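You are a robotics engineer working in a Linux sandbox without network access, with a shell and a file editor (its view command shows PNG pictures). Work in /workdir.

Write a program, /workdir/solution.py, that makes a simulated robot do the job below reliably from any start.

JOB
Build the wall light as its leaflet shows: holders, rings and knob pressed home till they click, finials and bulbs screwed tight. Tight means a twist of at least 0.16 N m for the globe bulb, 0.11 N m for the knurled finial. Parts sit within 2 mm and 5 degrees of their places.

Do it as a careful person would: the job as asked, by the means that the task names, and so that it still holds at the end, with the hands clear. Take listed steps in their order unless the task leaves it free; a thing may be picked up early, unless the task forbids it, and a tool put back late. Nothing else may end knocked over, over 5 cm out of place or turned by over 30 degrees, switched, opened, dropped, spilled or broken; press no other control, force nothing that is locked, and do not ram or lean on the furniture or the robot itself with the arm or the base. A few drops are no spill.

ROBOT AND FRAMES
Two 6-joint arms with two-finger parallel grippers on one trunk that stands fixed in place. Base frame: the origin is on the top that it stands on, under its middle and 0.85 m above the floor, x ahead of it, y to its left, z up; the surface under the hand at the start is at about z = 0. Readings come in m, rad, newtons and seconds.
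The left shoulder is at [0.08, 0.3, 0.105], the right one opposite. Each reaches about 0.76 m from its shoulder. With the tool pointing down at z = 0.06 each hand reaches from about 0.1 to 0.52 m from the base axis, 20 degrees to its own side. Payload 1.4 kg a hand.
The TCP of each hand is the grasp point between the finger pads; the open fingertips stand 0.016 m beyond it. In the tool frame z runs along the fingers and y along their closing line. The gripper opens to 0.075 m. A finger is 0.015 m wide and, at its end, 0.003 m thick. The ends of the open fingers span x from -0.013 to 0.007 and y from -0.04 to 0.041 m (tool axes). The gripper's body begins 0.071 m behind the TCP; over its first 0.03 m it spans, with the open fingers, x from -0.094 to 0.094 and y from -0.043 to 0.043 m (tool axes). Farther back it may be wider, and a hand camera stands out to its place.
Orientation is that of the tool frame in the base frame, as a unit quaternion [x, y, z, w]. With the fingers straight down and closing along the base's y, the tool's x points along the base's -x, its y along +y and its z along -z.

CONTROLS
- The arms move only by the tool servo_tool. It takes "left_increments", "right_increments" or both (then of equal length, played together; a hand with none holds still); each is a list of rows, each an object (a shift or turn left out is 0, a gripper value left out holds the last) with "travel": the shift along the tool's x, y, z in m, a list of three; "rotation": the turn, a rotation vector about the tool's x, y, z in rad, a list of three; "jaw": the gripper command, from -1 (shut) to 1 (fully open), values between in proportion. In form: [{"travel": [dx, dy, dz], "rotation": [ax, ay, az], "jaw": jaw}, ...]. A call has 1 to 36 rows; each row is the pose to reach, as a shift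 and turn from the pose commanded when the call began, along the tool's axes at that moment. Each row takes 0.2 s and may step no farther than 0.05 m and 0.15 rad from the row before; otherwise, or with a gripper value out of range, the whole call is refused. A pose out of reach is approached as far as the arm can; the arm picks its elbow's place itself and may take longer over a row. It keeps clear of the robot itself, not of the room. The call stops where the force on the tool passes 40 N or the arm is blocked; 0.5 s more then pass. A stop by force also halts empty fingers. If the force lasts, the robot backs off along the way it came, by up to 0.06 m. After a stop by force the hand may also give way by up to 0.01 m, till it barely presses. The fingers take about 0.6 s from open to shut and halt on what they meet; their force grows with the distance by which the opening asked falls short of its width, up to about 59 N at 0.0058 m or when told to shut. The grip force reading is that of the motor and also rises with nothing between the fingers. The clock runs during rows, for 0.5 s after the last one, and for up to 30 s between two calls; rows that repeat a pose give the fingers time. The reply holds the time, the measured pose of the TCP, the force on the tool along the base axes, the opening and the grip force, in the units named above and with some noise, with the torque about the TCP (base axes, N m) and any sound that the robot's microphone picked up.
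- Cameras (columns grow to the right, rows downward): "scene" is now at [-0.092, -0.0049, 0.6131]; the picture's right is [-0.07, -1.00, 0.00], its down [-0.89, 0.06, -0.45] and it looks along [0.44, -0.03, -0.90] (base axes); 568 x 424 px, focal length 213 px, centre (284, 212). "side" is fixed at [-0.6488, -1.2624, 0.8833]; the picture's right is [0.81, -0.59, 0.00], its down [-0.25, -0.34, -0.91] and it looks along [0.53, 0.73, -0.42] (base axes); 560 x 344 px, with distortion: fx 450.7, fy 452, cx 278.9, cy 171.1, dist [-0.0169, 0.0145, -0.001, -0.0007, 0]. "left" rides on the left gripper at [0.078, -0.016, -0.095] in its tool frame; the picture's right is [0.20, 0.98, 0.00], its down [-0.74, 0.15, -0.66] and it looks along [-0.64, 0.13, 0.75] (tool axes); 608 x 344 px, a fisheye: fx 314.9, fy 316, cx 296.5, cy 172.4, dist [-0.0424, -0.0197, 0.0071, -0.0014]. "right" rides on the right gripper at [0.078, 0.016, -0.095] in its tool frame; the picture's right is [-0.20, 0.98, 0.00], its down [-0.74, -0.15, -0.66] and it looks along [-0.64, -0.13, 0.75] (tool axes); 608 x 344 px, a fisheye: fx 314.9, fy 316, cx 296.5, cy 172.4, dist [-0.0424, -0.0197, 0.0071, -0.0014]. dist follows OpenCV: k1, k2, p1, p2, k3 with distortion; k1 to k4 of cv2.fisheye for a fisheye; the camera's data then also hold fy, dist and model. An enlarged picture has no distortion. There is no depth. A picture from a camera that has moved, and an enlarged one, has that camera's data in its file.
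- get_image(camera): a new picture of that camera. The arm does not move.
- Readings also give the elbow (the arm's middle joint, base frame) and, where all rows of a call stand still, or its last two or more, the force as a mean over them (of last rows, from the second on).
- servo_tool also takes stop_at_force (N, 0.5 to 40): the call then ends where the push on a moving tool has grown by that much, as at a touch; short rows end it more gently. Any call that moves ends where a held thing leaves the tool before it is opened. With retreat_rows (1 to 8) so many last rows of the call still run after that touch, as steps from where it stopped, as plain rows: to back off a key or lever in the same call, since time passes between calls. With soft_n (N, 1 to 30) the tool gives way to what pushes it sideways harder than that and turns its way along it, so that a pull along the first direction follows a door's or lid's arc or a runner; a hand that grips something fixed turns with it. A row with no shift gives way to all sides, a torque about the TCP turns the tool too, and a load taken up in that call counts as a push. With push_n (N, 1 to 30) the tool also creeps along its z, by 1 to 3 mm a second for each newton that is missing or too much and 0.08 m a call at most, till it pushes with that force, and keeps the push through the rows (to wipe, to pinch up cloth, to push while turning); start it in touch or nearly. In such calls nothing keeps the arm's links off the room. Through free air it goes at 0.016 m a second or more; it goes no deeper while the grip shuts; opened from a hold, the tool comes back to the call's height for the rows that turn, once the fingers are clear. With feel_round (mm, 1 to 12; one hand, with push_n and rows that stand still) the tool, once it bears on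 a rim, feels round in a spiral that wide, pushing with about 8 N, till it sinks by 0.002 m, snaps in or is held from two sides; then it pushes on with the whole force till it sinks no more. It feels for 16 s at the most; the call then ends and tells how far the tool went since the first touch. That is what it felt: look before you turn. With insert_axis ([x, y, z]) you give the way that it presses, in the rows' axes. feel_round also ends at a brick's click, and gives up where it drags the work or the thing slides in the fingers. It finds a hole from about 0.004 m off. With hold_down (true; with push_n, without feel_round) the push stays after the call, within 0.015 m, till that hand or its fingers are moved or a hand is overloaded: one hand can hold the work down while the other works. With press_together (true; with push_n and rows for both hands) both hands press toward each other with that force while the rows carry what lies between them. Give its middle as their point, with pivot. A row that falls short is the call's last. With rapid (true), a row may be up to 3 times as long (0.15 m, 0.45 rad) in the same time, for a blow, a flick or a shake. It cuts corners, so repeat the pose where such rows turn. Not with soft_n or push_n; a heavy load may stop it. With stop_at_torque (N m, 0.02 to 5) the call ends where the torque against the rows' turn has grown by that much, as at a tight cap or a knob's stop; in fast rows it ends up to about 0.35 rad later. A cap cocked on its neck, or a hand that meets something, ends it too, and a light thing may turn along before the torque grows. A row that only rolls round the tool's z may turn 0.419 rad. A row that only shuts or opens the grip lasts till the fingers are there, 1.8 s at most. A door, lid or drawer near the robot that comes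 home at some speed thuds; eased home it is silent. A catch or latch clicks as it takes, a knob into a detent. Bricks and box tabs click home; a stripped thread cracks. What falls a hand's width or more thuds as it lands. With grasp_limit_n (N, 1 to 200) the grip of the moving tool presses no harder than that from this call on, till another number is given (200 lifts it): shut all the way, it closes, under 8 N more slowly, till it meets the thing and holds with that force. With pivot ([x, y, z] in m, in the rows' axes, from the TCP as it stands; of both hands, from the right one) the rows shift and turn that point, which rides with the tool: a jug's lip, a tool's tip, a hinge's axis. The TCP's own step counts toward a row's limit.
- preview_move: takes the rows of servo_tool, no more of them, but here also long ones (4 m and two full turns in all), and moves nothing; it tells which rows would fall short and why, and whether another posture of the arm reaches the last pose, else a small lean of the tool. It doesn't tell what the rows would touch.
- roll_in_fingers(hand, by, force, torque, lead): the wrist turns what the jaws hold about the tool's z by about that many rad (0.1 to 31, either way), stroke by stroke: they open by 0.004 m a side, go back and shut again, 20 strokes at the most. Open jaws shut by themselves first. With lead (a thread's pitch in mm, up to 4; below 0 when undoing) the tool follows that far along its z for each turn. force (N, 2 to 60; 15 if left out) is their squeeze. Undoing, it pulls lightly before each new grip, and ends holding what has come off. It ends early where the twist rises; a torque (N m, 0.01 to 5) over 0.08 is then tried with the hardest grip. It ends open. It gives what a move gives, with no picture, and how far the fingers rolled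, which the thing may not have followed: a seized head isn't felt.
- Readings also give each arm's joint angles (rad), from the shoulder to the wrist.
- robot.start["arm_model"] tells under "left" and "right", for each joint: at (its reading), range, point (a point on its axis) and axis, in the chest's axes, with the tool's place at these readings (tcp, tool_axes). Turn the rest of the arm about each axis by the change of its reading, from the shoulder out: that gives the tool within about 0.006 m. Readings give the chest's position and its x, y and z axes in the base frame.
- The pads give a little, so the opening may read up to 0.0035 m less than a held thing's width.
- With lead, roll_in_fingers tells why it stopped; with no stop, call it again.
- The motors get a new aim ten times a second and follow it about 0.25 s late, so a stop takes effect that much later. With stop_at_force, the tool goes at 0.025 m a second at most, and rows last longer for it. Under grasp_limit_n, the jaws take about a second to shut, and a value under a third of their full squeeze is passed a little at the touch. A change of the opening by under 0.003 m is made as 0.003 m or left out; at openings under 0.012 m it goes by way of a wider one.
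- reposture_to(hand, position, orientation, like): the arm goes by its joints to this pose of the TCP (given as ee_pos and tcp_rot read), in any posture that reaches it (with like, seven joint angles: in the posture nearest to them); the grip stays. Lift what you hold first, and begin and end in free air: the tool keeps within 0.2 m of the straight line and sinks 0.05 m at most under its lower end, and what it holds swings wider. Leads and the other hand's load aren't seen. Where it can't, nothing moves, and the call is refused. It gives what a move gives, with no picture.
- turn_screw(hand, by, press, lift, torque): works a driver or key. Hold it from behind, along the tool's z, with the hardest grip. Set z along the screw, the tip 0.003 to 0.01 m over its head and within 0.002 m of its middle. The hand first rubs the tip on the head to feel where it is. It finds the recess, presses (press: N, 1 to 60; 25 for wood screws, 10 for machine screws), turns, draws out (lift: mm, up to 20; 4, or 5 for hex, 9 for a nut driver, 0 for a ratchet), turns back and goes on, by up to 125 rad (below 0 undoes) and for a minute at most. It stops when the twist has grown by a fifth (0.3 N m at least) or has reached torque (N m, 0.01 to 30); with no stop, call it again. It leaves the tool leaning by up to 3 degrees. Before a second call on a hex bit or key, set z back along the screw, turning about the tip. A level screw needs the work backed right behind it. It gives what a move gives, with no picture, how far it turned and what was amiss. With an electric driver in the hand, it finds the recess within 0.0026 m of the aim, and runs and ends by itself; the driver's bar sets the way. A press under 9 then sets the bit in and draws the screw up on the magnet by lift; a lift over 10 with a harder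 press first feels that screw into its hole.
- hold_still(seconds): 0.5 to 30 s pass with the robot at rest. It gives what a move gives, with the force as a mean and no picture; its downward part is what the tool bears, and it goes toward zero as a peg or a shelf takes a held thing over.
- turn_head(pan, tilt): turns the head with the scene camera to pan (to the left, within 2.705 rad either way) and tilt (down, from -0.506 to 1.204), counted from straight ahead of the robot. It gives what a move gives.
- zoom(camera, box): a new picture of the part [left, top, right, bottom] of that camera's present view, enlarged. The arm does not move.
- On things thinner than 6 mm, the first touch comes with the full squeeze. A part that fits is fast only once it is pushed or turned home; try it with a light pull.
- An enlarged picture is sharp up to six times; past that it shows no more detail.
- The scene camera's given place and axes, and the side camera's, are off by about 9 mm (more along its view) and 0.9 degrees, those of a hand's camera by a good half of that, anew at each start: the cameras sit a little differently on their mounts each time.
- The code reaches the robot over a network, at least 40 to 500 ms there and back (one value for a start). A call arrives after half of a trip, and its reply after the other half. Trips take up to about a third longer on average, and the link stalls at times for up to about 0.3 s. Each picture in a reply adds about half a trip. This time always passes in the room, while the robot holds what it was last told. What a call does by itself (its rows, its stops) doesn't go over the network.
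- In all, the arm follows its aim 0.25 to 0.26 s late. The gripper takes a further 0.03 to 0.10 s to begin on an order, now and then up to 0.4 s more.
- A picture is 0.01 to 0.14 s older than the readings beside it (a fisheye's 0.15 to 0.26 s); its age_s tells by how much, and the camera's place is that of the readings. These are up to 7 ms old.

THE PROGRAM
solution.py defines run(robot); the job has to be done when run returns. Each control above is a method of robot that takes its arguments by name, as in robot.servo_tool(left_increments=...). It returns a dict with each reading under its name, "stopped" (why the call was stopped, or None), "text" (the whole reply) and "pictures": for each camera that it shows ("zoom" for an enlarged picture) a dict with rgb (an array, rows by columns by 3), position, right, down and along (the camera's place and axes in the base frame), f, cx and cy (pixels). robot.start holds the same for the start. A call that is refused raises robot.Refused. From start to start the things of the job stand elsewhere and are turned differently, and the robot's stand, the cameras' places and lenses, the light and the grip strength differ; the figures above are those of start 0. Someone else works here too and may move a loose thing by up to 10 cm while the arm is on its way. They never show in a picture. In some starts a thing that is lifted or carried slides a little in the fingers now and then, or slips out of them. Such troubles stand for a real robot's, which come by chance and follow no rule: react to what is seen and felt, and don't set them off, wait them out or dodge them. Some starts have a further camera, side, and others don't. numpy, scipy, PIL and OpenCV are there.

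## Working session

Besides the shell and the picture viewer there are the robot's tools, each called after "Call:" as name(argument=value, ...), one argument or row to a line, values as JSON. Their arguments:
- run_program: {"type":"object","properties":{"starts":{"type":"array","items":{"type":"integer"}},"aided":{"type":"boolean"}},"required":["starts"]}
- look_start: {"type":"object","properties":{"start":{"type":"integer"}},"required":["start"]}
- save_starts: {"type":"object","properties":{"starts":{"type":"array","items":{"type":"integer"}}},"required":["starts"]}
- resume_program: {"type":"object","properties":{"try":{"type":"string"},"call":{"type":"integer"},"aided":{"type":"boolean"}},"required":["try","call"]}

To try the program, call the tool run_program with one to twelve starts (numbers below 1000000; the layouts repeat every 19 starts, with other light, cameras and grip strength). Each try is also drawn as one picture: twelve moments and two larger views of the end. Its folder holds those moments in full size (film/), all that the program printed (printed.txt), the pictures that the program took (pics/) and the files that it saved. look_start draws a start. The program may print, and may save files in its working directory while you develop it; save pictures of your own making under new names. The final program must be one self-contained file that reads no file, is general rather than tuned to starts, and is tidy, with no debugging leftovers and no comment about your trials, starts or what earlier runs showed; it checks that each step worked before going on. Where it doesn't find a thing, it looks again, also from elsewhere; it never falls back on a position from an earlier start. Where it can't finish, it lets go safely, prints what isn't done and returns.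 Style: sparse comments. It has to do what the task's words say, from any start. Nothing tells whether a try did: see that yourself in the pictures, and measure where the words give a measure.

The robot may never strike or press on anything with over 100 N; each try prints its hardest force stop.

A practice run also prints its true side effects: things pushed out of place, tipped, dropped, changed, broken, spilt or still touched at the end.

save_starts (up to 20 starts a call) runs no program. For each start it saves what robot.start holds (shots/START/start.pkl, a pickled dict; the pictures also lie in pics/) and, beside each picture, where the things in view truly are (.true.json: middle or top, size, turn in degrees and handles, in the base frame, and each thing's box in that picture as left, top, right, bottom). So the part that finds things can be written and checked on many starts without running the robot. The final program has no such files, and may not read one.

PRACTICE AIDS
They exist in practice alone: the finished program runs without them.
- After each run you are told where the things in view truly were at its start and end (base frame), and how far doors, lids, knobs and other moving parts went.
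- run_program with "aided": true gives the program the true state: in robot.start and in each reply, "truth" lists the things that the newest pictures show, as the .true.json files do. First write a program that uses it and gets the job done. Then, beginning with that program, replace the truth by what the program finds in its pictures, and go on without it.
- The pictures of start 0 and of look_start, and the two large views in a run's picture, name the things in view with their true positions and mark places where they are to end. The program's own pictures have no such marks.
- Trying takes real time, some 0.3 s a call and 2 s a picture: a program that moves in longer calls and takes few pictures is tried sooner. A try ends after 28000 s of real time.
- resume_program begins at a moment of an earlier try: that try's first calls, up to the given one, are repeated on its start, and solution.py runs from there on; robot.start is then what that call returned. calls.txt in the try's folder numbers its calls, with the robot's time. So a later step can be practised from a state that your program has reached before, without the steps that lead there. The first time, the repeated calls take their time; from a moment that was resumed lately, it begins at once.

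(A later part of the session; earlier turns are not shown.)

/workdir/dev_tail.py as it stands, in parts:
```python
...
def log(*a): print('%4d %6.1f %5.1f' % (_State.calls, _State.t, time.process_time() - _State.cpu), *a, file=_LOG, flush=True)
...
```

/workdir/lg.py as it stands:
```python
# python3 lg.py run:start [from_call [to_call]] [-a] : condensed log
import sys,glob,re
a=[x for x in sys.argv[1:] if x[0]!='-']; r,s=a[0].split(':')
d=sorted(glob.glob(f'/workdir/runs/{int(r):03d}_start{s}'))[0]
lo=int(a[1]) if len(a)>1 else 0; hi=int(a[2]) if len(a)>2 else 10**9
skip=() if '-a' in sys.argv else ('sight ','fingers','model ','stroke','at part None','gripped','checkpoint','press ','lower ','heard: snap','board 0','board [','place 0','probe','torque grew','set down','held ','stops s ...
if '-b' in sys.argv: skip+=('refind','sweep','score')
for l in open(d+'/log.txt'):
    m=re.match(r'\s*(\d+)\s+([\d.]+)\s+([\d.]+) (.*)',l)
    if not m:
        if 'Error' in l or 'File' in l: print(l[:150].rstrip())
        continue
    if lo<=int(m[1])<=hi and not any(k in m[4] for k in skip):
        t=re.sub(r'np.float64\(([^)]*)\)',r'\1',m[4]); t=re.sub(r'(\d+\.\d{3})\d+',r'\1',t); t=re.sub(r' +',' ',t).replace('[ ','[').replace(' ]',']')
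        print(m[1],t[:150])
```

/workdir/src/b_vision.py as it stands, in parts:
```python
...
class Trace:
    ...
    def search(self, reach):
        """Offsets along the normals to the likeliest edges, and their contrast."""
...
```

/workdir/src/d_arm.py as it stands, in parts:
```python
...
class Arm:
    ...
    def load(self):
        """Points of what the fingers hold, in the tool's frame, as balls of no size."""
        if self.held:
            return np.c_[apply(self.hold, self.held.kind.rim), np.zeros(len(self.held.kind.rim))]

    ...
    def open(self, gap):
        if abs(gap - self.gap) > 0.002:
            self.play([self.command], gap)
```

```bash
cd /workdir && python3 lg.py 34:57 1175 1388 -a | cut -c1-190 | grep -v "^1[23][0-9][0-9] stroke" ; python3 lg.py 34:57 1181 1368 -a | grep stroke | awk '{printf "%s:%s %s %s %s | ", $3,$5,$6,$7,$10; if (NR%3==0) print ""}' ; ls runs/034_start57 | head -30 | tr '\n' ' '
```

```text
1176 probe [-1.14 -0.45 21.24] [-0.83 1.9 17.78] 17.800 [1.4 0. 3.7]
1181 probe [-0.14 -0.95 20.94] [-1.56 -2.12 12.62] 17.800 [1.3 -1. 2.1]
1181 sweep -0.2 0.5
1186 stroke 40 False [-0.02 2.58 1.7] [-0.04 0.01 0.03] 0.043
1190 stroke 79 False [-0.04 2.49 -0.66] [-0.03 0.04 0.03] 0.045
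1194 stroke 120 False [-0.17 1.9 0.29] [0. 0.05 0.06] 0.044
1198 stroke 159 False [-8.36 2.28 2.24] [-0.02 0.16 0.12] 0.044
1368 release 0.06 0.057
1370 board 0.67 376 [0.09 -0.26 -0.18 0.31 -1.63 0.17]
1370 place 0.93 112 [-0.14 0.12 -8.68 -3.38 -1.25 -0.]
1370 FAILED bulb (0.08, 0.013) -0.008
1370 retake right [391.74 -71.44 96.32]
1372 refind bulb [0.95] [-0.55 0.08 -1.] [0.01 -0.03 1.] True
1378 at part None [-0.55 -0.1 -1.51] [4.4 3.4 0.8]
1380 gripped 0.046 16.9 [-0.22 -1.22 -0.11]
1380 sweep -1.800 2.200
1383 release 0.06 0.058
1385 board 0.54 416 [0.04 -0.18 0.01 -0.93 1.97 -3.62]
1385 place 1.0 132 [-0.21 -0.14 -9.41 3.6 -3.17 0.]
1385 FAILED bulb (0.08, 0.013) -0.009
1385 retake right [391.37 -71.71 95.59]
1387 refind bulb [0.94] [-0.14 0.16 -0.19] [-0. -0.01 1.] True
40:[-0.02 2.58 1.7] 0.03] | 79:[-0.04 2.49 -0.66] 0.03] | 120:[-0.17 1.9 0.29] 0.06] | 
159:[-8.36 2.28 2.24] 0.12] | 198:[-0.15 2.19 -0.07] 0.05] | 238:[-0.07 2.23 -0.29] 0.06] | 
278:[0.04 2.1 0.59] 0.05] | 318:[-0.33 1.05 -0.51] 0.03] | 357:[0.29 2.51 -0.26] -0.01] | 
397:[0.07 3. -1.13] 0.08] | 437:[0.09 2.12 -1.01] 0.02] | 477:[-0.33 2.09 0.42] 0.03] | 
516:[-2.66 1.75 1.01] 0.09] | 556:[0.41 2.64 0.36] 0.05] | 595:[0.14 2.06 -0.52] 0.05] | 
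635:[-0.45 2.81 1.64] 0.1] | 675:[-0.24 2.72 0.29] 0.07] | 715:[0.74 3. -0.13] 0.05] | 
755:[1.23 1.43 -0.92] 0.05] | 795:[-0.21 2.58 -0.87] 0.06] | 834:[-0.19 2.58 0.52] 0.02] | 
874:[-0.08 2.1 1.15] 0.04] | 913:[-7.33 1.78 2.47] 0.14] | 953:[0.83 3.25 -0.36] 0.01] | 
992:[0.25 2.69 0.75] 0.06] | 1032:[-0.24 3.22 -0.39] 0.06] | 1071:[0.66 4.05 0.72] 0.07] | 
1111:[0.4 2.83 0.84] 0.07] | 1150:[0.43 3.63 0.87] 0.04] | 1190:[0.76 3.48 1.16] 0.05] | 
1229:[0.42 2.82 -0.5] -0.01] | 1269:[-0.24 4.08 0.23] 0.05] | 1309:[0.89 3.54 0.07] 0.03] | 
1349:[0.74 2.47 0.45] 0.1] | 1388:[0.18 2.63 0.26] 0.04] | 1428:[0.45 4.12 0.47] 0.08] | 
1468:[0.12 3.31 0.36] 0.02] | 1508:[0.59 3.56 0.12] 0.04] | 1547:[0.45 3.75 1.19] 0.05] | 
1587:[0.14 3.2 0.25] 0.05] | 1627:[1.19 3.33 -0.12] 0.06] | 1666:[0.06 3.03 -0.07] 0.05] | 
1706:[0.2 1.54 0.02] 0.04] | 1746:[0.53 2.55 0.84] 0.05] | 1786:[0.39 2.69 -0.03] 0.04] | 
1826:[-0.02 2.53 0.12] 0.07] | calls.txt ck_bulb0.pkl ck_bulb1.pkl ck_finial0.pkl ck_finial1.pkl ck_holder0.pkl ck_holder1.pkl ck_holder2.pkl ck_plate0.pkl ck_ring0.pkl ck_ring1.pkl ck_ring2.pkl ck_rosette0.pkl ck_rosette1.pkl ck_rosette2.pkl ck_shade0.pkl ck_shade1.pkl ck_shade2.pkl ck_survey.pkl film film.png log.txt pics printed.txt solution.py view000.pkl view001.pkl view002.pkl view003.pkl view004.pkl 
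```

```bash
cd /workdir && ls runs/034_start57/film; cat runs/034_start57/printed.txt | tail -20; cat t_v2.py; cat dv.py | head -70
```

```text
00_0s.png
01_50s.png
02_110s.png
03_245s.png
04_395s.png
05_616s.png
06_849s.png
07_1048s.png
08_1289s.png
09_1766s.png
10_2172s.png
11_2619s.png
the bulb will not go home
left: ['1 x bulb', '1 x knob']
exec(open('/workdir/dv.py').read())
d=rundir(sys.argv[1]); lo,hi=int(sys.argv[2]),int(sys.argv[3])
cols=int(sys.argv[4]) if len(sys.argv)>4 else 4; k=float(sys.argv[5]) if len(sys.argv)>5 else .5
ims=[]
for f in sorted(glob.glob(d+'/view*.pkl')):
    x=pickle.load(open(f,'rb'))
    if lo<=x['call']<=hi: ims.append(shown(vload(d,x['n']),k))
tile(ims,'/workdir/tmp/a.png',cols); print(len(ims))
# offline helpers
import glob,pickle,sys,os,time
for _f in sorted(glob.glob('/workdir/src/[a-z]_*.py')): exec(open(_f).read())
from PIL import Image
np.set_printoptions(precision=4,suppress=True,linewidth=200)
def recs(d,tag=None):
    out=[pickle.load(open(f,'rb')) for f in sorted(glob.glob(d+'/rec*.pkl'))]
    return [p for p in out if tag is None or p['tag']==tag]
def draw(view,shape,C,k=2,img=None,col=(0,255,255)):
    im=cv2.resize(view.rgb,None,fx=k,fy=k,interpolation=cv2.INTER_CUBIC) if img is None else img
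    for u in Trace(view,shape,C).uv: cv2.circle(im,tuple(np.round(((u+.5)*k-.5)*8).astype(int)),7,col,-1,cv2.LINE_AA,3)
    return im
def tile(ims,out,cols=2):
    h=max(i.shape[0] for i in ims);w=max(i.shape[1] for i in ims)
    M=np.zeros((h*((len(ims)+cols-1)//cols),w*cols,3),np.uint8)
    for k,i in enumerate(ims): M[k//cols*h:k//cols*h+i.shape[0],k%cols*w:k%cols*w+i.shape[1]]=i
    Image.fromarray(M).save(out)
def gn(view,shape,C,sched=(10,6,4,3,2,2),prior=None):
    for reach in sched:
        tr=Trace(view,shape,C); o,g=tr.search(reach); J=tr.slopes(C); w0=np.clip(g/0.1,0,1)*(g>0.03); d=np.zeros(6)
        for it in range(4):
            w=w0/(1+((o-J@d)/(reach*0.35))**2)
            d=np.linalg.solve(J.T@(J*w[:,None])+np.diag([1e3]*3+[30]*3),J.T@(w*o))
        C=C@twist(d)
    return C,np.mean((np.abs(o-J@d)<1)&(g>0.03))
import json
def truth_of(s):
    th={}
    for f in glob.glob(f'/workdir/shots/{s%19}/pics/*.true.json'):
        for t in json.load(open(f))['things']: th[(t['name'],tuple(t['centre']))]=t
    return list(th.values())
def log(*a): pass
def vload(d,n):
    x=pickle.load(open(f'{d}/view{n:03d}.pkl','rb')); v=object.__new__(View); vars(v).update(x); v.layers={}
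    v.rgb=cv2.imdecode(x['rgb'],-1); v.blocked=cv2.imdecode(x['blocked'],-1); return v
def vall(d): return [vload(d,int(f[-7:-4])) for f in sorted(glob.glob(d+'/view*.pkl'))]
def shown(v,k=1.0):
    im=v.rgb.copy(); im[v.blocked>0]=im[v.blocked>0]*.6+np.array((100,0,0))
    cv2.putText(im,'%d %s c%d'%(v.n,v.cam,v.call),(4,20),0,.7,(255,255,0),2)
    return cv2.resize(im,None,fx=k,fy=k,interpolation=cv2.INTER_AREA)
def rundir(a):
    a=str(a); return a if '/' in a else sorted(glob.glob(f'/workdir/runs/{int(a.split(":")[0]):03d}_*'+(f'start{a.split(":")[1]}' if ':' in a else '')))[0]
def marks(view,shape,C,cover=None,k=1.5):
    im=cv2.resize(view.rgb,None,fx=k,fy=k,interpolation=cv2.INTER_CUBIC); tr=Trace(view,shape,C,cover); o,g=tr.search(2)
    for u,ok in zip(tr.uv,(abs(o)<1.2)&(g>.05)): cv2.circle(im,tuple(np.round(((u+.5)*k-.5)*8).astype(int)),11,(0,255,0) if ok else (255,0,255),-1,cv2.LINE_AA,3)
    return im
```

```bash
cd /workdir && python3 t_v2.py 34:57 1100 1388 4 0.55
```

```text
13
```

View /workdir/tmp/a.png

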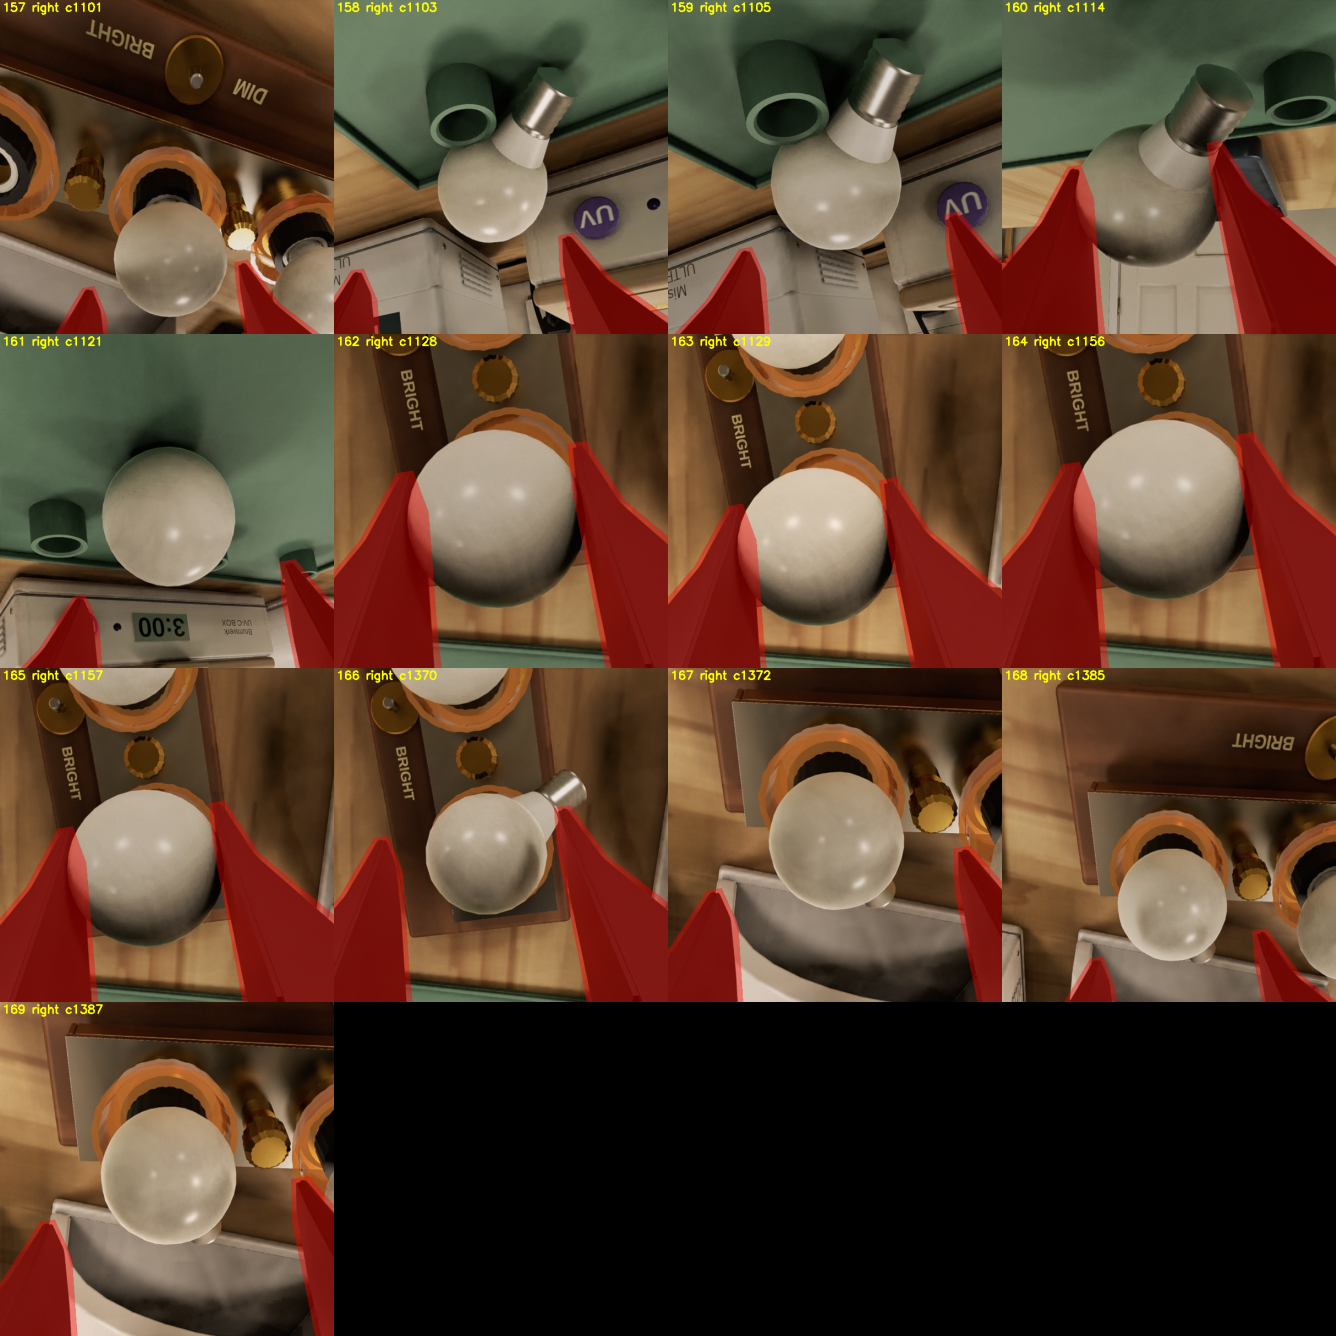

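View /workdir/runs/034_start57/film.png

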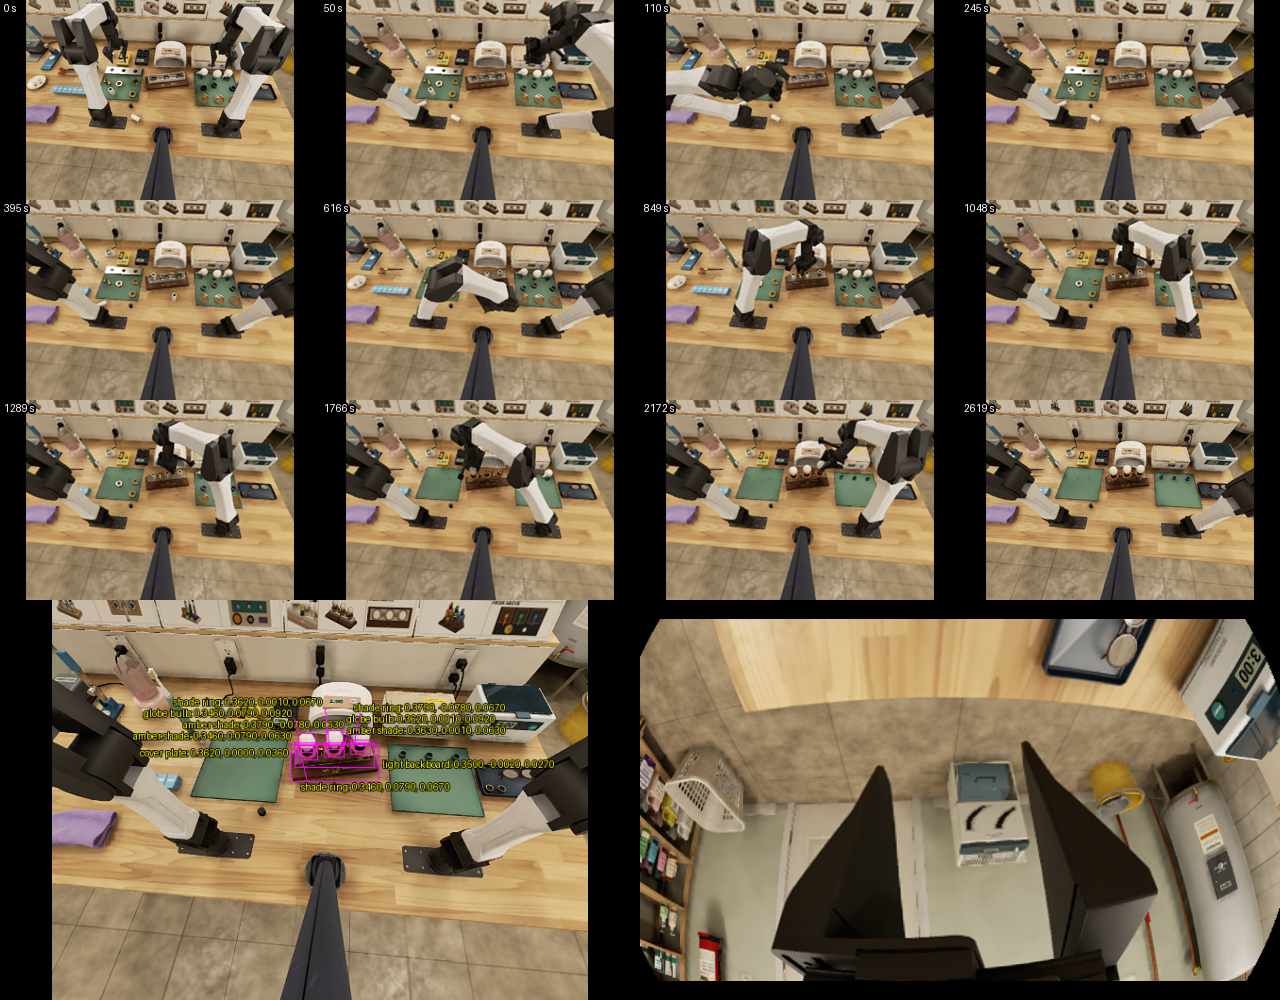

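```bash
cd /workdir; python3 lg.py 34:53 100 150 | cut -c1-160; python3 lg.py 34:51 -a | grep -i "finial" | head -20 | cut -c1-140; python3 - <<'E'
import json,glob
for f in sorted(glob.glob('/workdir/shots/13/pics/*.true.json'))[:1]:
    print(f,[ (t['name'],t['centre']) for t in json.load(open(f))['things']][:16])
E
```

```text
100 DONE holder (-0.08, 0.013) 0.000
100 plan holder left cost 3.12 [174.88 207.39 14.45] lean -42 1.18 0.031 0.54 0.041 [320. 443.5 30.3] 0.001
101  * preview_move None ['every row is in reach']
103 refind holder [0.9, 0.9] [0.74 0.09 0.02] [-0.2 0.98 -0.04] True
104  * preview_move None ["left hand would fall short: row 11, 12, 13 (row 11: the arm would meet the robot's body; short by 0.025 m and 0.087 rad; anothe
104 plan holder left cost 3.42 [175.62 207.48 14.47] lean -48 1.23 0.031 0.72 0.041 [260. 163.5 25.3] 0.001
105  * preview_move None ["left hand would fall short: row 8, 9, 10 (row 8: the arm would meet the robot's body; short by 0.013 m and 0.035 rad; another p
105 plan holder left cost 3.98 [113.75 484.11 14.9] lean 84 0.02 0.041 0.19 0.041 [260. 443.5 17.5] 0.001
107 refind holder [0.98, 0.98] [-0.69 0.4 -0.86] [0.47 0.88 -0.01] True
109 refind holder [0.83] [0. -1.17 0.42] [0.47 0.88 0.] False
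120 release 0.037 0.037
121 plan holder left cost 2.47 [259.63 443.69 17.5] lean -42 0.69 0.041 0.55 0.041 [320. 443.5 30.3] 0.001
123 refind holder [0.49, 0.49] [-1.1 0.15 0.98] [-0.93 0.37 0.] True
125 plan holder left cost 3.59 [258.32 443.93 20.13] lean 60 1.41 0.041 0.77 0.041 [320. 443.5 30.3] 0.001
127 refind holder [0.91, 0.93] [-0.09 -0.08 -1.14] [-0.93 0.36 -0.04] True
127 plan holder left cost 2.48 [258.23 443.85 18.99] lean -42 0.69 0.041 0.55 0.041 [320. 443.5 30.3] 0.001
129 refind holder [0.48] [0.46 0.08 -0.71] [-0.93 0.37 0.] True
131 plan holder left cost 3.62 [258.33 443.95 20.13] lean 60 1.43 0.041 0.77 0.041 [320. 443.5 30.3] 0.001
133 refind holder [0.92, 0.92] [-0.31 -0.19 -1.26] [-0.93 0.36 -0.04] True
133 plan holder left cost 2.48 [258.03 443.75 18.87] lean -42 0.69 0.041 0.55 0.041 [320. 443.5 30.3] 0.001
135 refind holder [0.48] [0.36 0.25 -0.46] [-0.93 0.37 0.] True
137 plan holder left cost 2.47 [258.8 443.84 21.29] lean -42 0.68 0.041 0.70 0.041 [320. 443.5 30.3] 0.001
139 refind holder [0.92, 0.92] [-0.58 -0.23 -2.27] [-0.93 0.37 -0.04] True
141 refind holder [0.48] [0.37 0.1 -0.54] [-0.93 0.37 0.] True
143 plan holder left cost 3.54 [258.17 444.01 20.14] lean 60 1.35 0.041 0.77 0.041 [320. 443.5 30.3] 0.001
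145 refind holder [0.87, 0.92] [0.03 -0.15 -1.07] [-0.93 0.36 -0.04] True
145 plan holder left cost 2.48 [258.21 443.86 19.06] lean -42 0.69 0.041 0.55 0.041 [320. 443.5 30.3] 0.001
147 refind holder [0.48] [0.19 0.03 -0.67] [-0.93 0.37 0.] True
149 plan holder left cost 3.58 [258.21 443.96 20.12] lean 60 1.39 0.041 0.77 0.041 [320. 443.5 30.3] 0.001
120  finial [284.9 534.2 12.3] axis [-0.97 -0.23 0.11] score 0.85 sharp 1922 
372 plan finial left cost 3.60 [284.9 534.24 12.32] lean -84 0.14 0.034 0.00 0.034 [240. 587.77 14.49] 0.001
374 refind finial [0.84] [-0.17 -2.7 2.1] [-0.96 -0.27 0.12] True
376 refind finial [0.88] [0.67 -0.2 0.8] [-0.95 -0.27 0.12] True
383 held finial 0.62 59 [-0.75 0.09 -0.22 0.46 -18.87 4.46]
388 plan finial left cost 2.26 [240.73 588.77 14.49] lean -42 0.39 0.034 0.47 0.034 [100. 567.77 25.] 0.001
390 refind finial [0.8] [-0.63 1.57 0.2] [-0.55 -0.83 0.09] True
399 held finial 0.82 51 [-0.9 0.39 -0.65 1.62 2.95 1.46]
405 plan finial left direct cost 0.01 [99.63 567.44 25.] lean 0 0.01 0.034 0.01 0.034 [304.91 179.52 69.] 0.001
407 refind finial [0.83] [0.73 1.56 0.06] [0.01 -0. 1.] True
415 held finial 0.77 67 [-0.85 0.15 -1.49 8.94 3.77 -0.04]
560 DONE finial (-0.04, 0.013) 0.000
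560 == checkpoint finial0 call 560
560 plan finial left cost 4.31 [302.18 538.84 14.84] lean 78 0.09 0.034 0.37 0.034 [240. 567.77 14.57] 0.001
562 refind finial [None] None None None
624 TROUBLE no finial is to be found
624  finial [304.9 179.7 69.] axis [0. 0. 1.] score 0.83 sharp 6952 fitted
625 left: ['1 x finial', '3 x rosette', '3 x shade', '3 x ring', '3 x bulb', '1 x knob']
/workdir/shots/13/pics/000_left.true.json [('light backboard', [0.274, 0.208, 0.027]), ('rosette', [0.305, 0.405, 0.011]), ('amber shade', [0.238, -0.024, 0.012]), ('rosette', [0.305, 0.483, 0.011]), ('amber shade', [0.238, -0.112, 0.012]), ('rosette', [0.235, 0.475, 0.011]), ('amber shade', [0.238, -0.2, 0.012]), ('cover plate', [0.408, 0.49, 0.013]), ('lamp holder', [0.096, 0.455, 0.012]), ('shade ring', [0.31, -0.032, 0.013]), ('globe bulb', [0.396, -0.024, 0.042]), ('lamp holder', [0.23, 0.573, 0.018]), ('shade ring', [0.308, -0.091, 0.013]), ('globe bulb', [0.426, -0.112, 0.024]), ('lamp holder', [0.137, 0.55, 0.013]), ('shade ring', [0.318, -0.184, 0.013])]
```

```bash
cd /workdir && python3 t_v2.py 34:53 120 132 4 0.5
```

```text
5
```

```bash
cd /workdir && cp tmp/a.png tmp/b.png && python3 t_v2.py 34:51 104 120 4 0.55 && python3 - <<'E'
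from PIL import Image
a=Image.open('/workdir/tmp/a.png'); b=Image.open('/workdir/tmp/b.png').crop((0,0,1216,304))
print(a.size,b.size)
b.save('/workdir/tmp/b.png')
E
```

```text
7
(1336, 668) (1216, 304)
```

View /workdir/tmp/b.png

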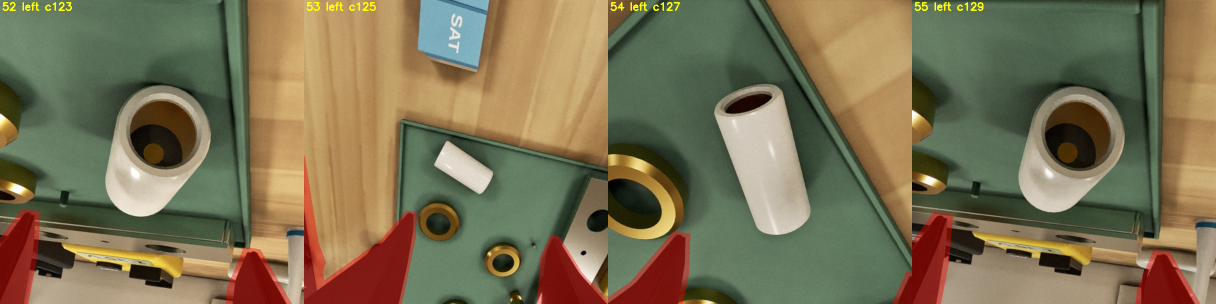

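View /workdir/tmp/a.png

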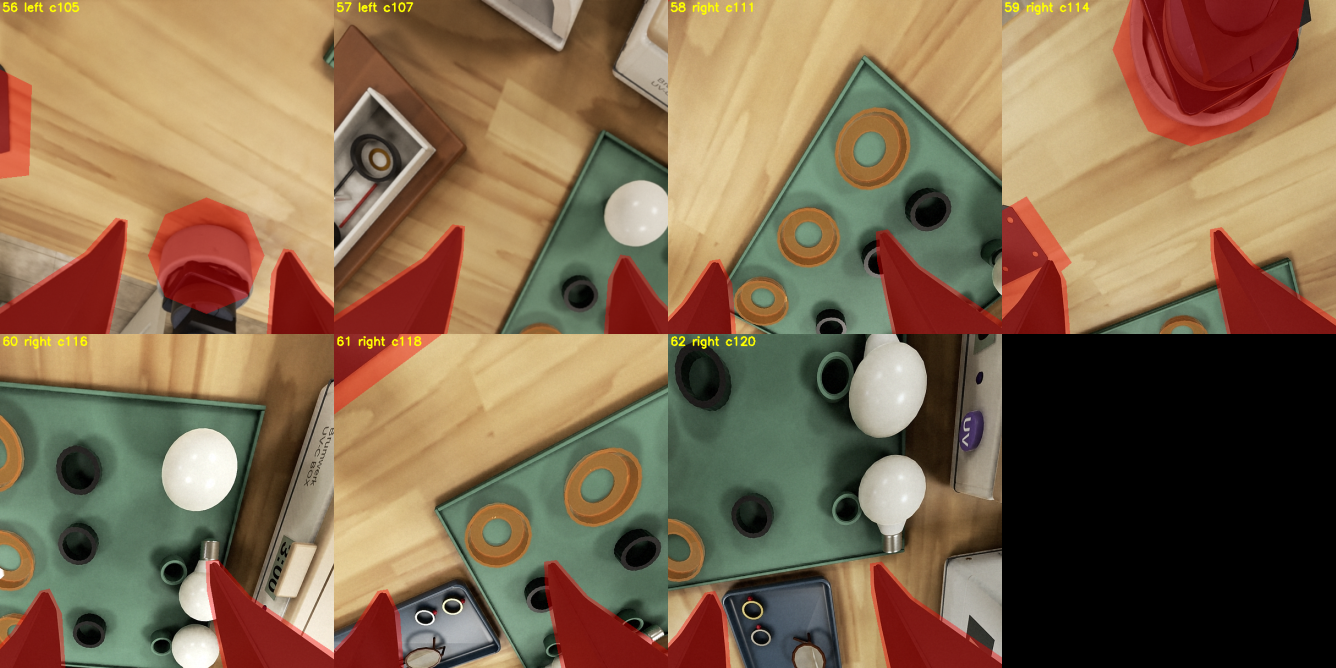

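```bash
cd /workdir && python3 t_v2.py 34:51 74 103 5 0.45; python3 lg.py 34:51 120 120 -a | cut -c1-100
```

```text
16
120  bulb [392.6 -27.2 56.3] axis [-0.01 -0. 1.] score 0.92 sharp 1600 
120  bulb [422.5 -127.3 29.8] axis [0.18 -0.97 0.15] score 0.87 sharp 1493 
120  bulb [424. -186.6 30.1] axis [-0.06 0.97 0.22] score 0.91 sharp 1407 
120  finial [284.9 534.2 12.3] axis [-0.97 -0.23 0.11] score 0.85 sharp 1922 
120  holder [96.7 456.4 15.] axis [-0.25 -0.97 0.01] score 1.00 sharp 2019 
120  holder [138.4 550.2 15.1] axis [-0.82 -0.58 -0.05] score 1.00 sharp 2100 
120  holder [233.4 572. 19.9] axis [-0.69 0.72 -0.02] score 1.00 sharp 1840 
120  knob [137.1 631.4 7.6] axis [-0. 0. 1.] score 0.99 sharp 1789 
120  plate [407.5 486.6 14.6] axis [-0. -0. 1.] score 1.00 sharp 1560 
120  ring [307.2 -34.8 13.4] axis [0. 0. 1.] score 0.99 sharp 1705 
120  ring [314.5 -187.1 12.8] axis [0. -0. 1.] score 0.76 sharp 1532 
120  ring [305.2 -93.9 12.8] axis [0. -0. 1.] score 0.78 sharp 1587 
120  rosette [235.1 474.5 9.3] axis [-0. 0. 1.] score 0.99 sharp 1696 
120  rosette [304.9 403.3 8.9] axis [0. 0. 1.] score 0.96 sharp 1909 
120  rosette [305. 482.8 7.1] axis [0. 0. 1.] score 0.99 sharp 1781 
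120  shade [235.2 -203.5 10.9] axis [0. -0. 1.] score 0.88 sharp 1598 
120  shade [234. -113.7 12.4] axis [-0. 0. 1.] score 0.99 sharp 1849 
120  shade [234.6 -25.2 12.4] axis [-0. -0. 1.] score 1.00 sharp 1931 
120 == checkpoint survey call 120
120 plan holder left cost 2.24 [138.39 550.17 15.13] lean -48 0.56 0.041 0.58 0.041 [100. 567.77 25.
```

View /workdir/tmp/a.png

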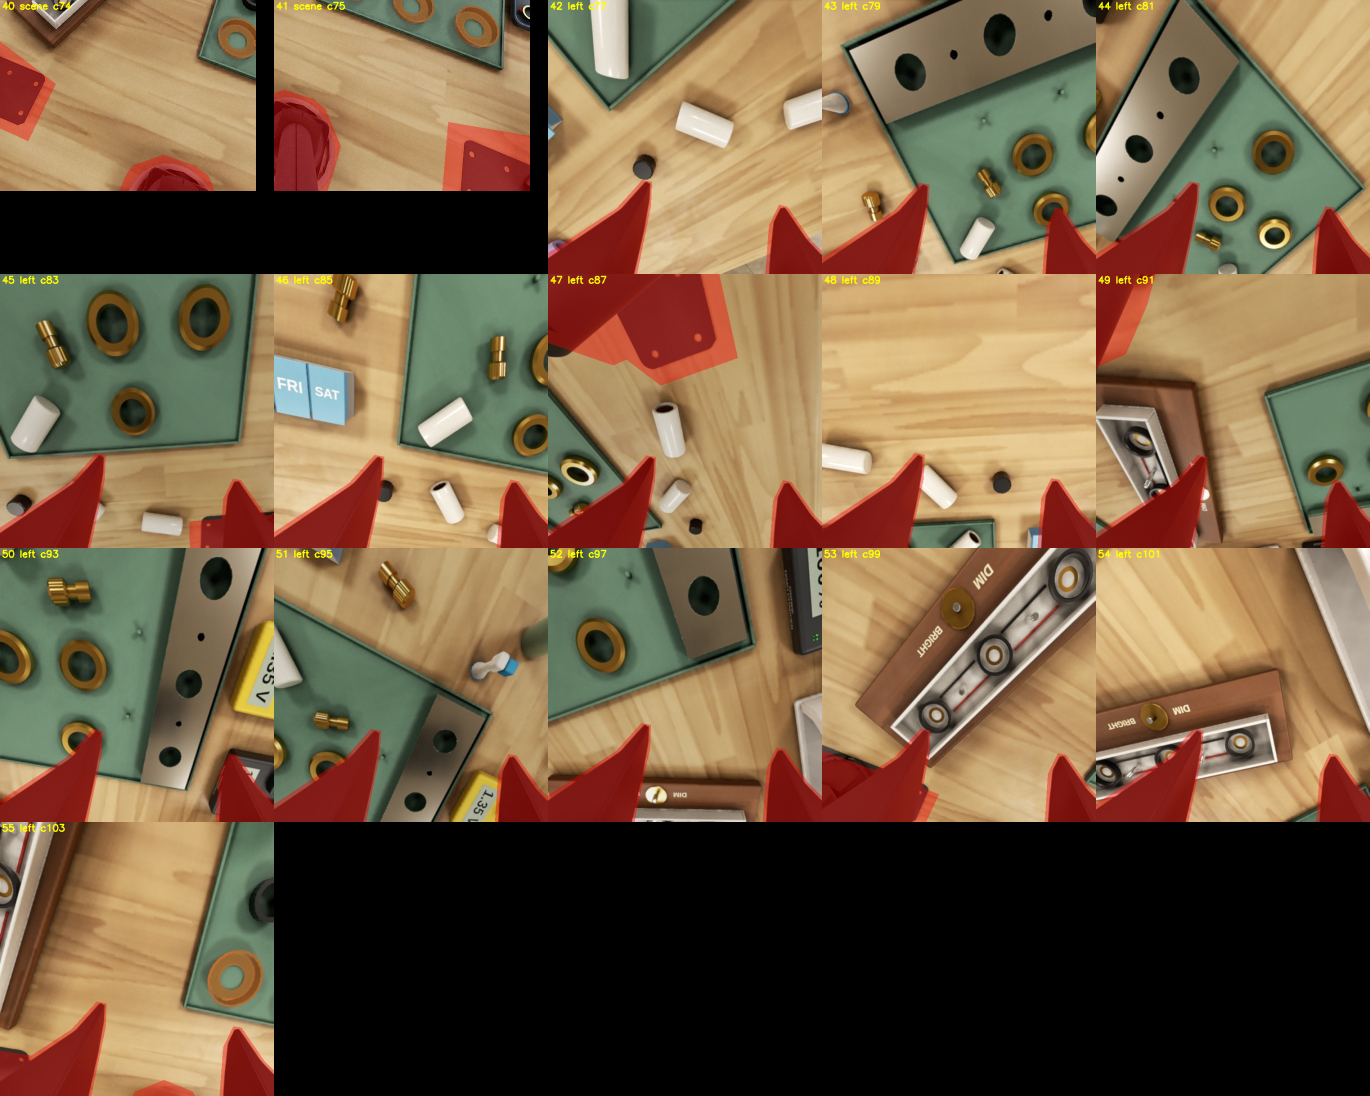

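```bash
cd /workdir; python3 lg.py 34:54 -a | grep -n -B14 -A6 "FAILED shade" | head -40 | cut -c1-150
```

```text
268-497 plan shade left direct cost 0.21 [239.06 -121.77 13.68] lean 6 0.05 0.074 0.06 0.074 [369.12 198.13 63.] 0.001
269-499 refind shade [0.68] [-0.17 0.89 -2.91] [0. 0. 1.] True
270-504 at part None [-0.75 0.41 0.8] [0.8 -0.8 0.7]
271-505 gripped 0.057 13.0 [-1.31 0.64 -1.26]
272-508 held shade 0.66 111 [0.72 -0.13 -1.72 -0.29 -50.87 0.06]
273-509 board 0.51 301 [0.3 -0.18 -0.49 0.65 0.26 4.66]
274-514 probe [-1.12 -0.42 18.48] [0.77 -0.61 11.53] 16.8 [1. -0.1 1.2]
275-516 lower [2.41 -1.58 3.6] [3. -1.4 6.5]
276-517 lower [2.53 -1.62 3.43] [1.9 -0.6 9.3]
277-519 release 0.07 0.07
278-521 board 0.56 330 [-0.59 0.36 -0.62 1.2 -0.4 -1.07]
279-521 place 0.19 23 [-0.69 0.49 3.28 -2.63 0.45 -0.]
280-523 board 0.69 429 [0.03 0.25 -0.11 0.41 3.41 -1.84]
281-523 place 0.53 69 [0.23 1.15 6.37 -3.71 2.32 -0.]
282:523 FAILED shade (0.08, 0.013) 0.006
283-523 retake left [369.59 198.25 69.37]
284-525 refind shade [0.36] [1.98 -1.98 -2.67] [-0. -0. 1.] True
285-543  * preview_move None ['every row is in reach']
286-574  * preview_move None ['every row is in reach']
287-586 TROUBLE no shade is to be found
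288-586  bulb [400.4 52.1 56.3] axis [-0.01 0. 1.] score 0.85 sharp 1593 
```

```bash
cd /workdir && python3 t_v2.py 34:54 499 525 3 0.7
```

```text
6
```

View /workdir/tmp/a.png

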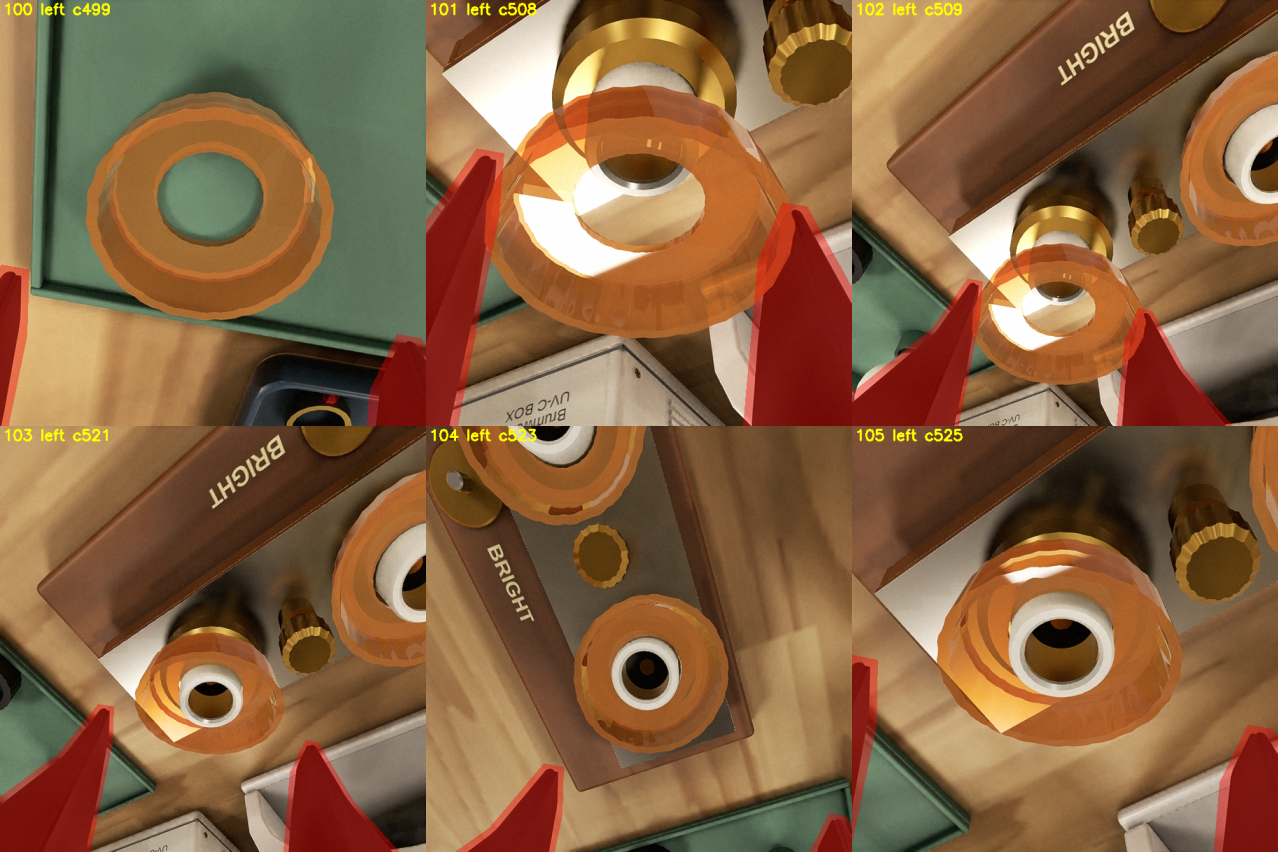

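```bash
cd /workdir; cat > st.py <<'E'
# python3 st.py run : per-part statistics
import sys,glob,re
for d in sorted(glob.glob(f'/workdir/runs/{int(sys.argv[1]):03d}_start*'),key=lambda s:int(s.split('start')[1])):
    out=[];cur=dict(p=0,pl=0,lean='',x='')
    t=0
    for l in open(d+'/log.txt'):
        m=re.match(r'\s*(\d+)\s+([\d.]+)\s+([\d.]+) (.*)',l)
        if not m: continue
        s=m[4];t=m[2]
        if s.startswith('probe') or s.startswith('wiggle'): cur['p']+=1
        if s.startswith('plan'):
            cur['pl']+=1
            if 'direct' in s: cur['lean']=re.search(r'lean (-?\d+)',s)[1]
        for k,c in (('LOST','L'),('retake','r'),('FAILED','F'),('no plan','N'),('fallen','f'),('force on the tool','!'),('blocked','B'),('crack','C'),('thud','T')):
            if k in s[:160]: cur['x']+=c
        if s.startswith('DONE') or s.startswith('TROUBLE'):
            k=s.split()[1][:2] if s[0]=='D' else 'XX'
            out.append(k+(f"m{cur['pl']}" if cur['pl']>1 else '')+(f"p{cur['p']}" if cur['p']>1 else '')+(f"<{cur['lean']}>" if k=='bu' else '')+(':'+cur['x'][:12] if cur['x'] else ''))
            cur=dict(p=0,pl=0,lean='',x='')
    n=int(d.split('start')[1]); print(n,'L%d'%(n%19),t+'s',' '.join(out))
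E
python3 st.py 34; python3 st.py 31
```

```text
48 L10 2091.3s hom2 hom5 hom2 pl fim5:Lf fim9:NNNL rop4 ro ro sh sh sh ri ri ri bu<6> bum2<24> bup4<-24> kn
49 L11 2722.4s ho hom2p3 hom3 pl:Fr fim2 fim2 ro ro ro sh sh sh ri ri ri bu<18> bum3<-18> bum2p28<-24> kn
50 L12 604.3s hom2:! hom2p2 hom3 XX:Fr
51 L13 1225.3s hom4 hom4 hom3 plp3 fim3 XX
52 L14 748.4s hom2 hom2 XXm3p7:FrFrFrFrFrFr
53 L15 445.6s ho XXm22
54 L16 1360.0s hom3 hom2 hom2 plp5 fi fi ro ro ro sh sh XX:Fr
55 L17 794.9s hom2 hom5 hom6 XXp5:FfrFr
56 L18 852.8s hom16 hom4 hom3p2 XX:Fr
57 L0 2618.8s ho hom6 hom7 pl fim2 fim3:L ro ro ro shm2 sh sh ri ri ri bu<18> bup13<-54>:Fr XXm2p12:FrFrFrFrFrFr
19 L0 823.7s ho hom14 XXm15:N
20 L1 711.4s hom4:L XXm16
21 L2 516.2s hom2 XXm16
22 L3 403.2s hom3 hom3 XX:NN
23 L4 1528.8s hom2 hom2 hom3 pl fim2 fim2 ro ro ro sh sh sh ri ri XX:L
24 L5 2973.1s hom2 hom3 hom12 plp2 fi fim3 ro ro ro sh sh sh rip2 ri rim16p2:TF bu<12> bu<24> bu<24> XXm10p22:FrNN
25 L6 1084.9s hom2 XXm32:Fr
26 L7 1300.4s hom2 hom4 hom3 plp7 fim6p2 XXm16
27 L8 1442.9s hom2 hom3 hom8 plm3p7 fim2 XXm16
28 L9 1646.7s hom7 hom6 hom8 pl fi fim2p2 rom2 ro ro sh sh sh ri ri ri bu<24> bu<36> XX:NN
```

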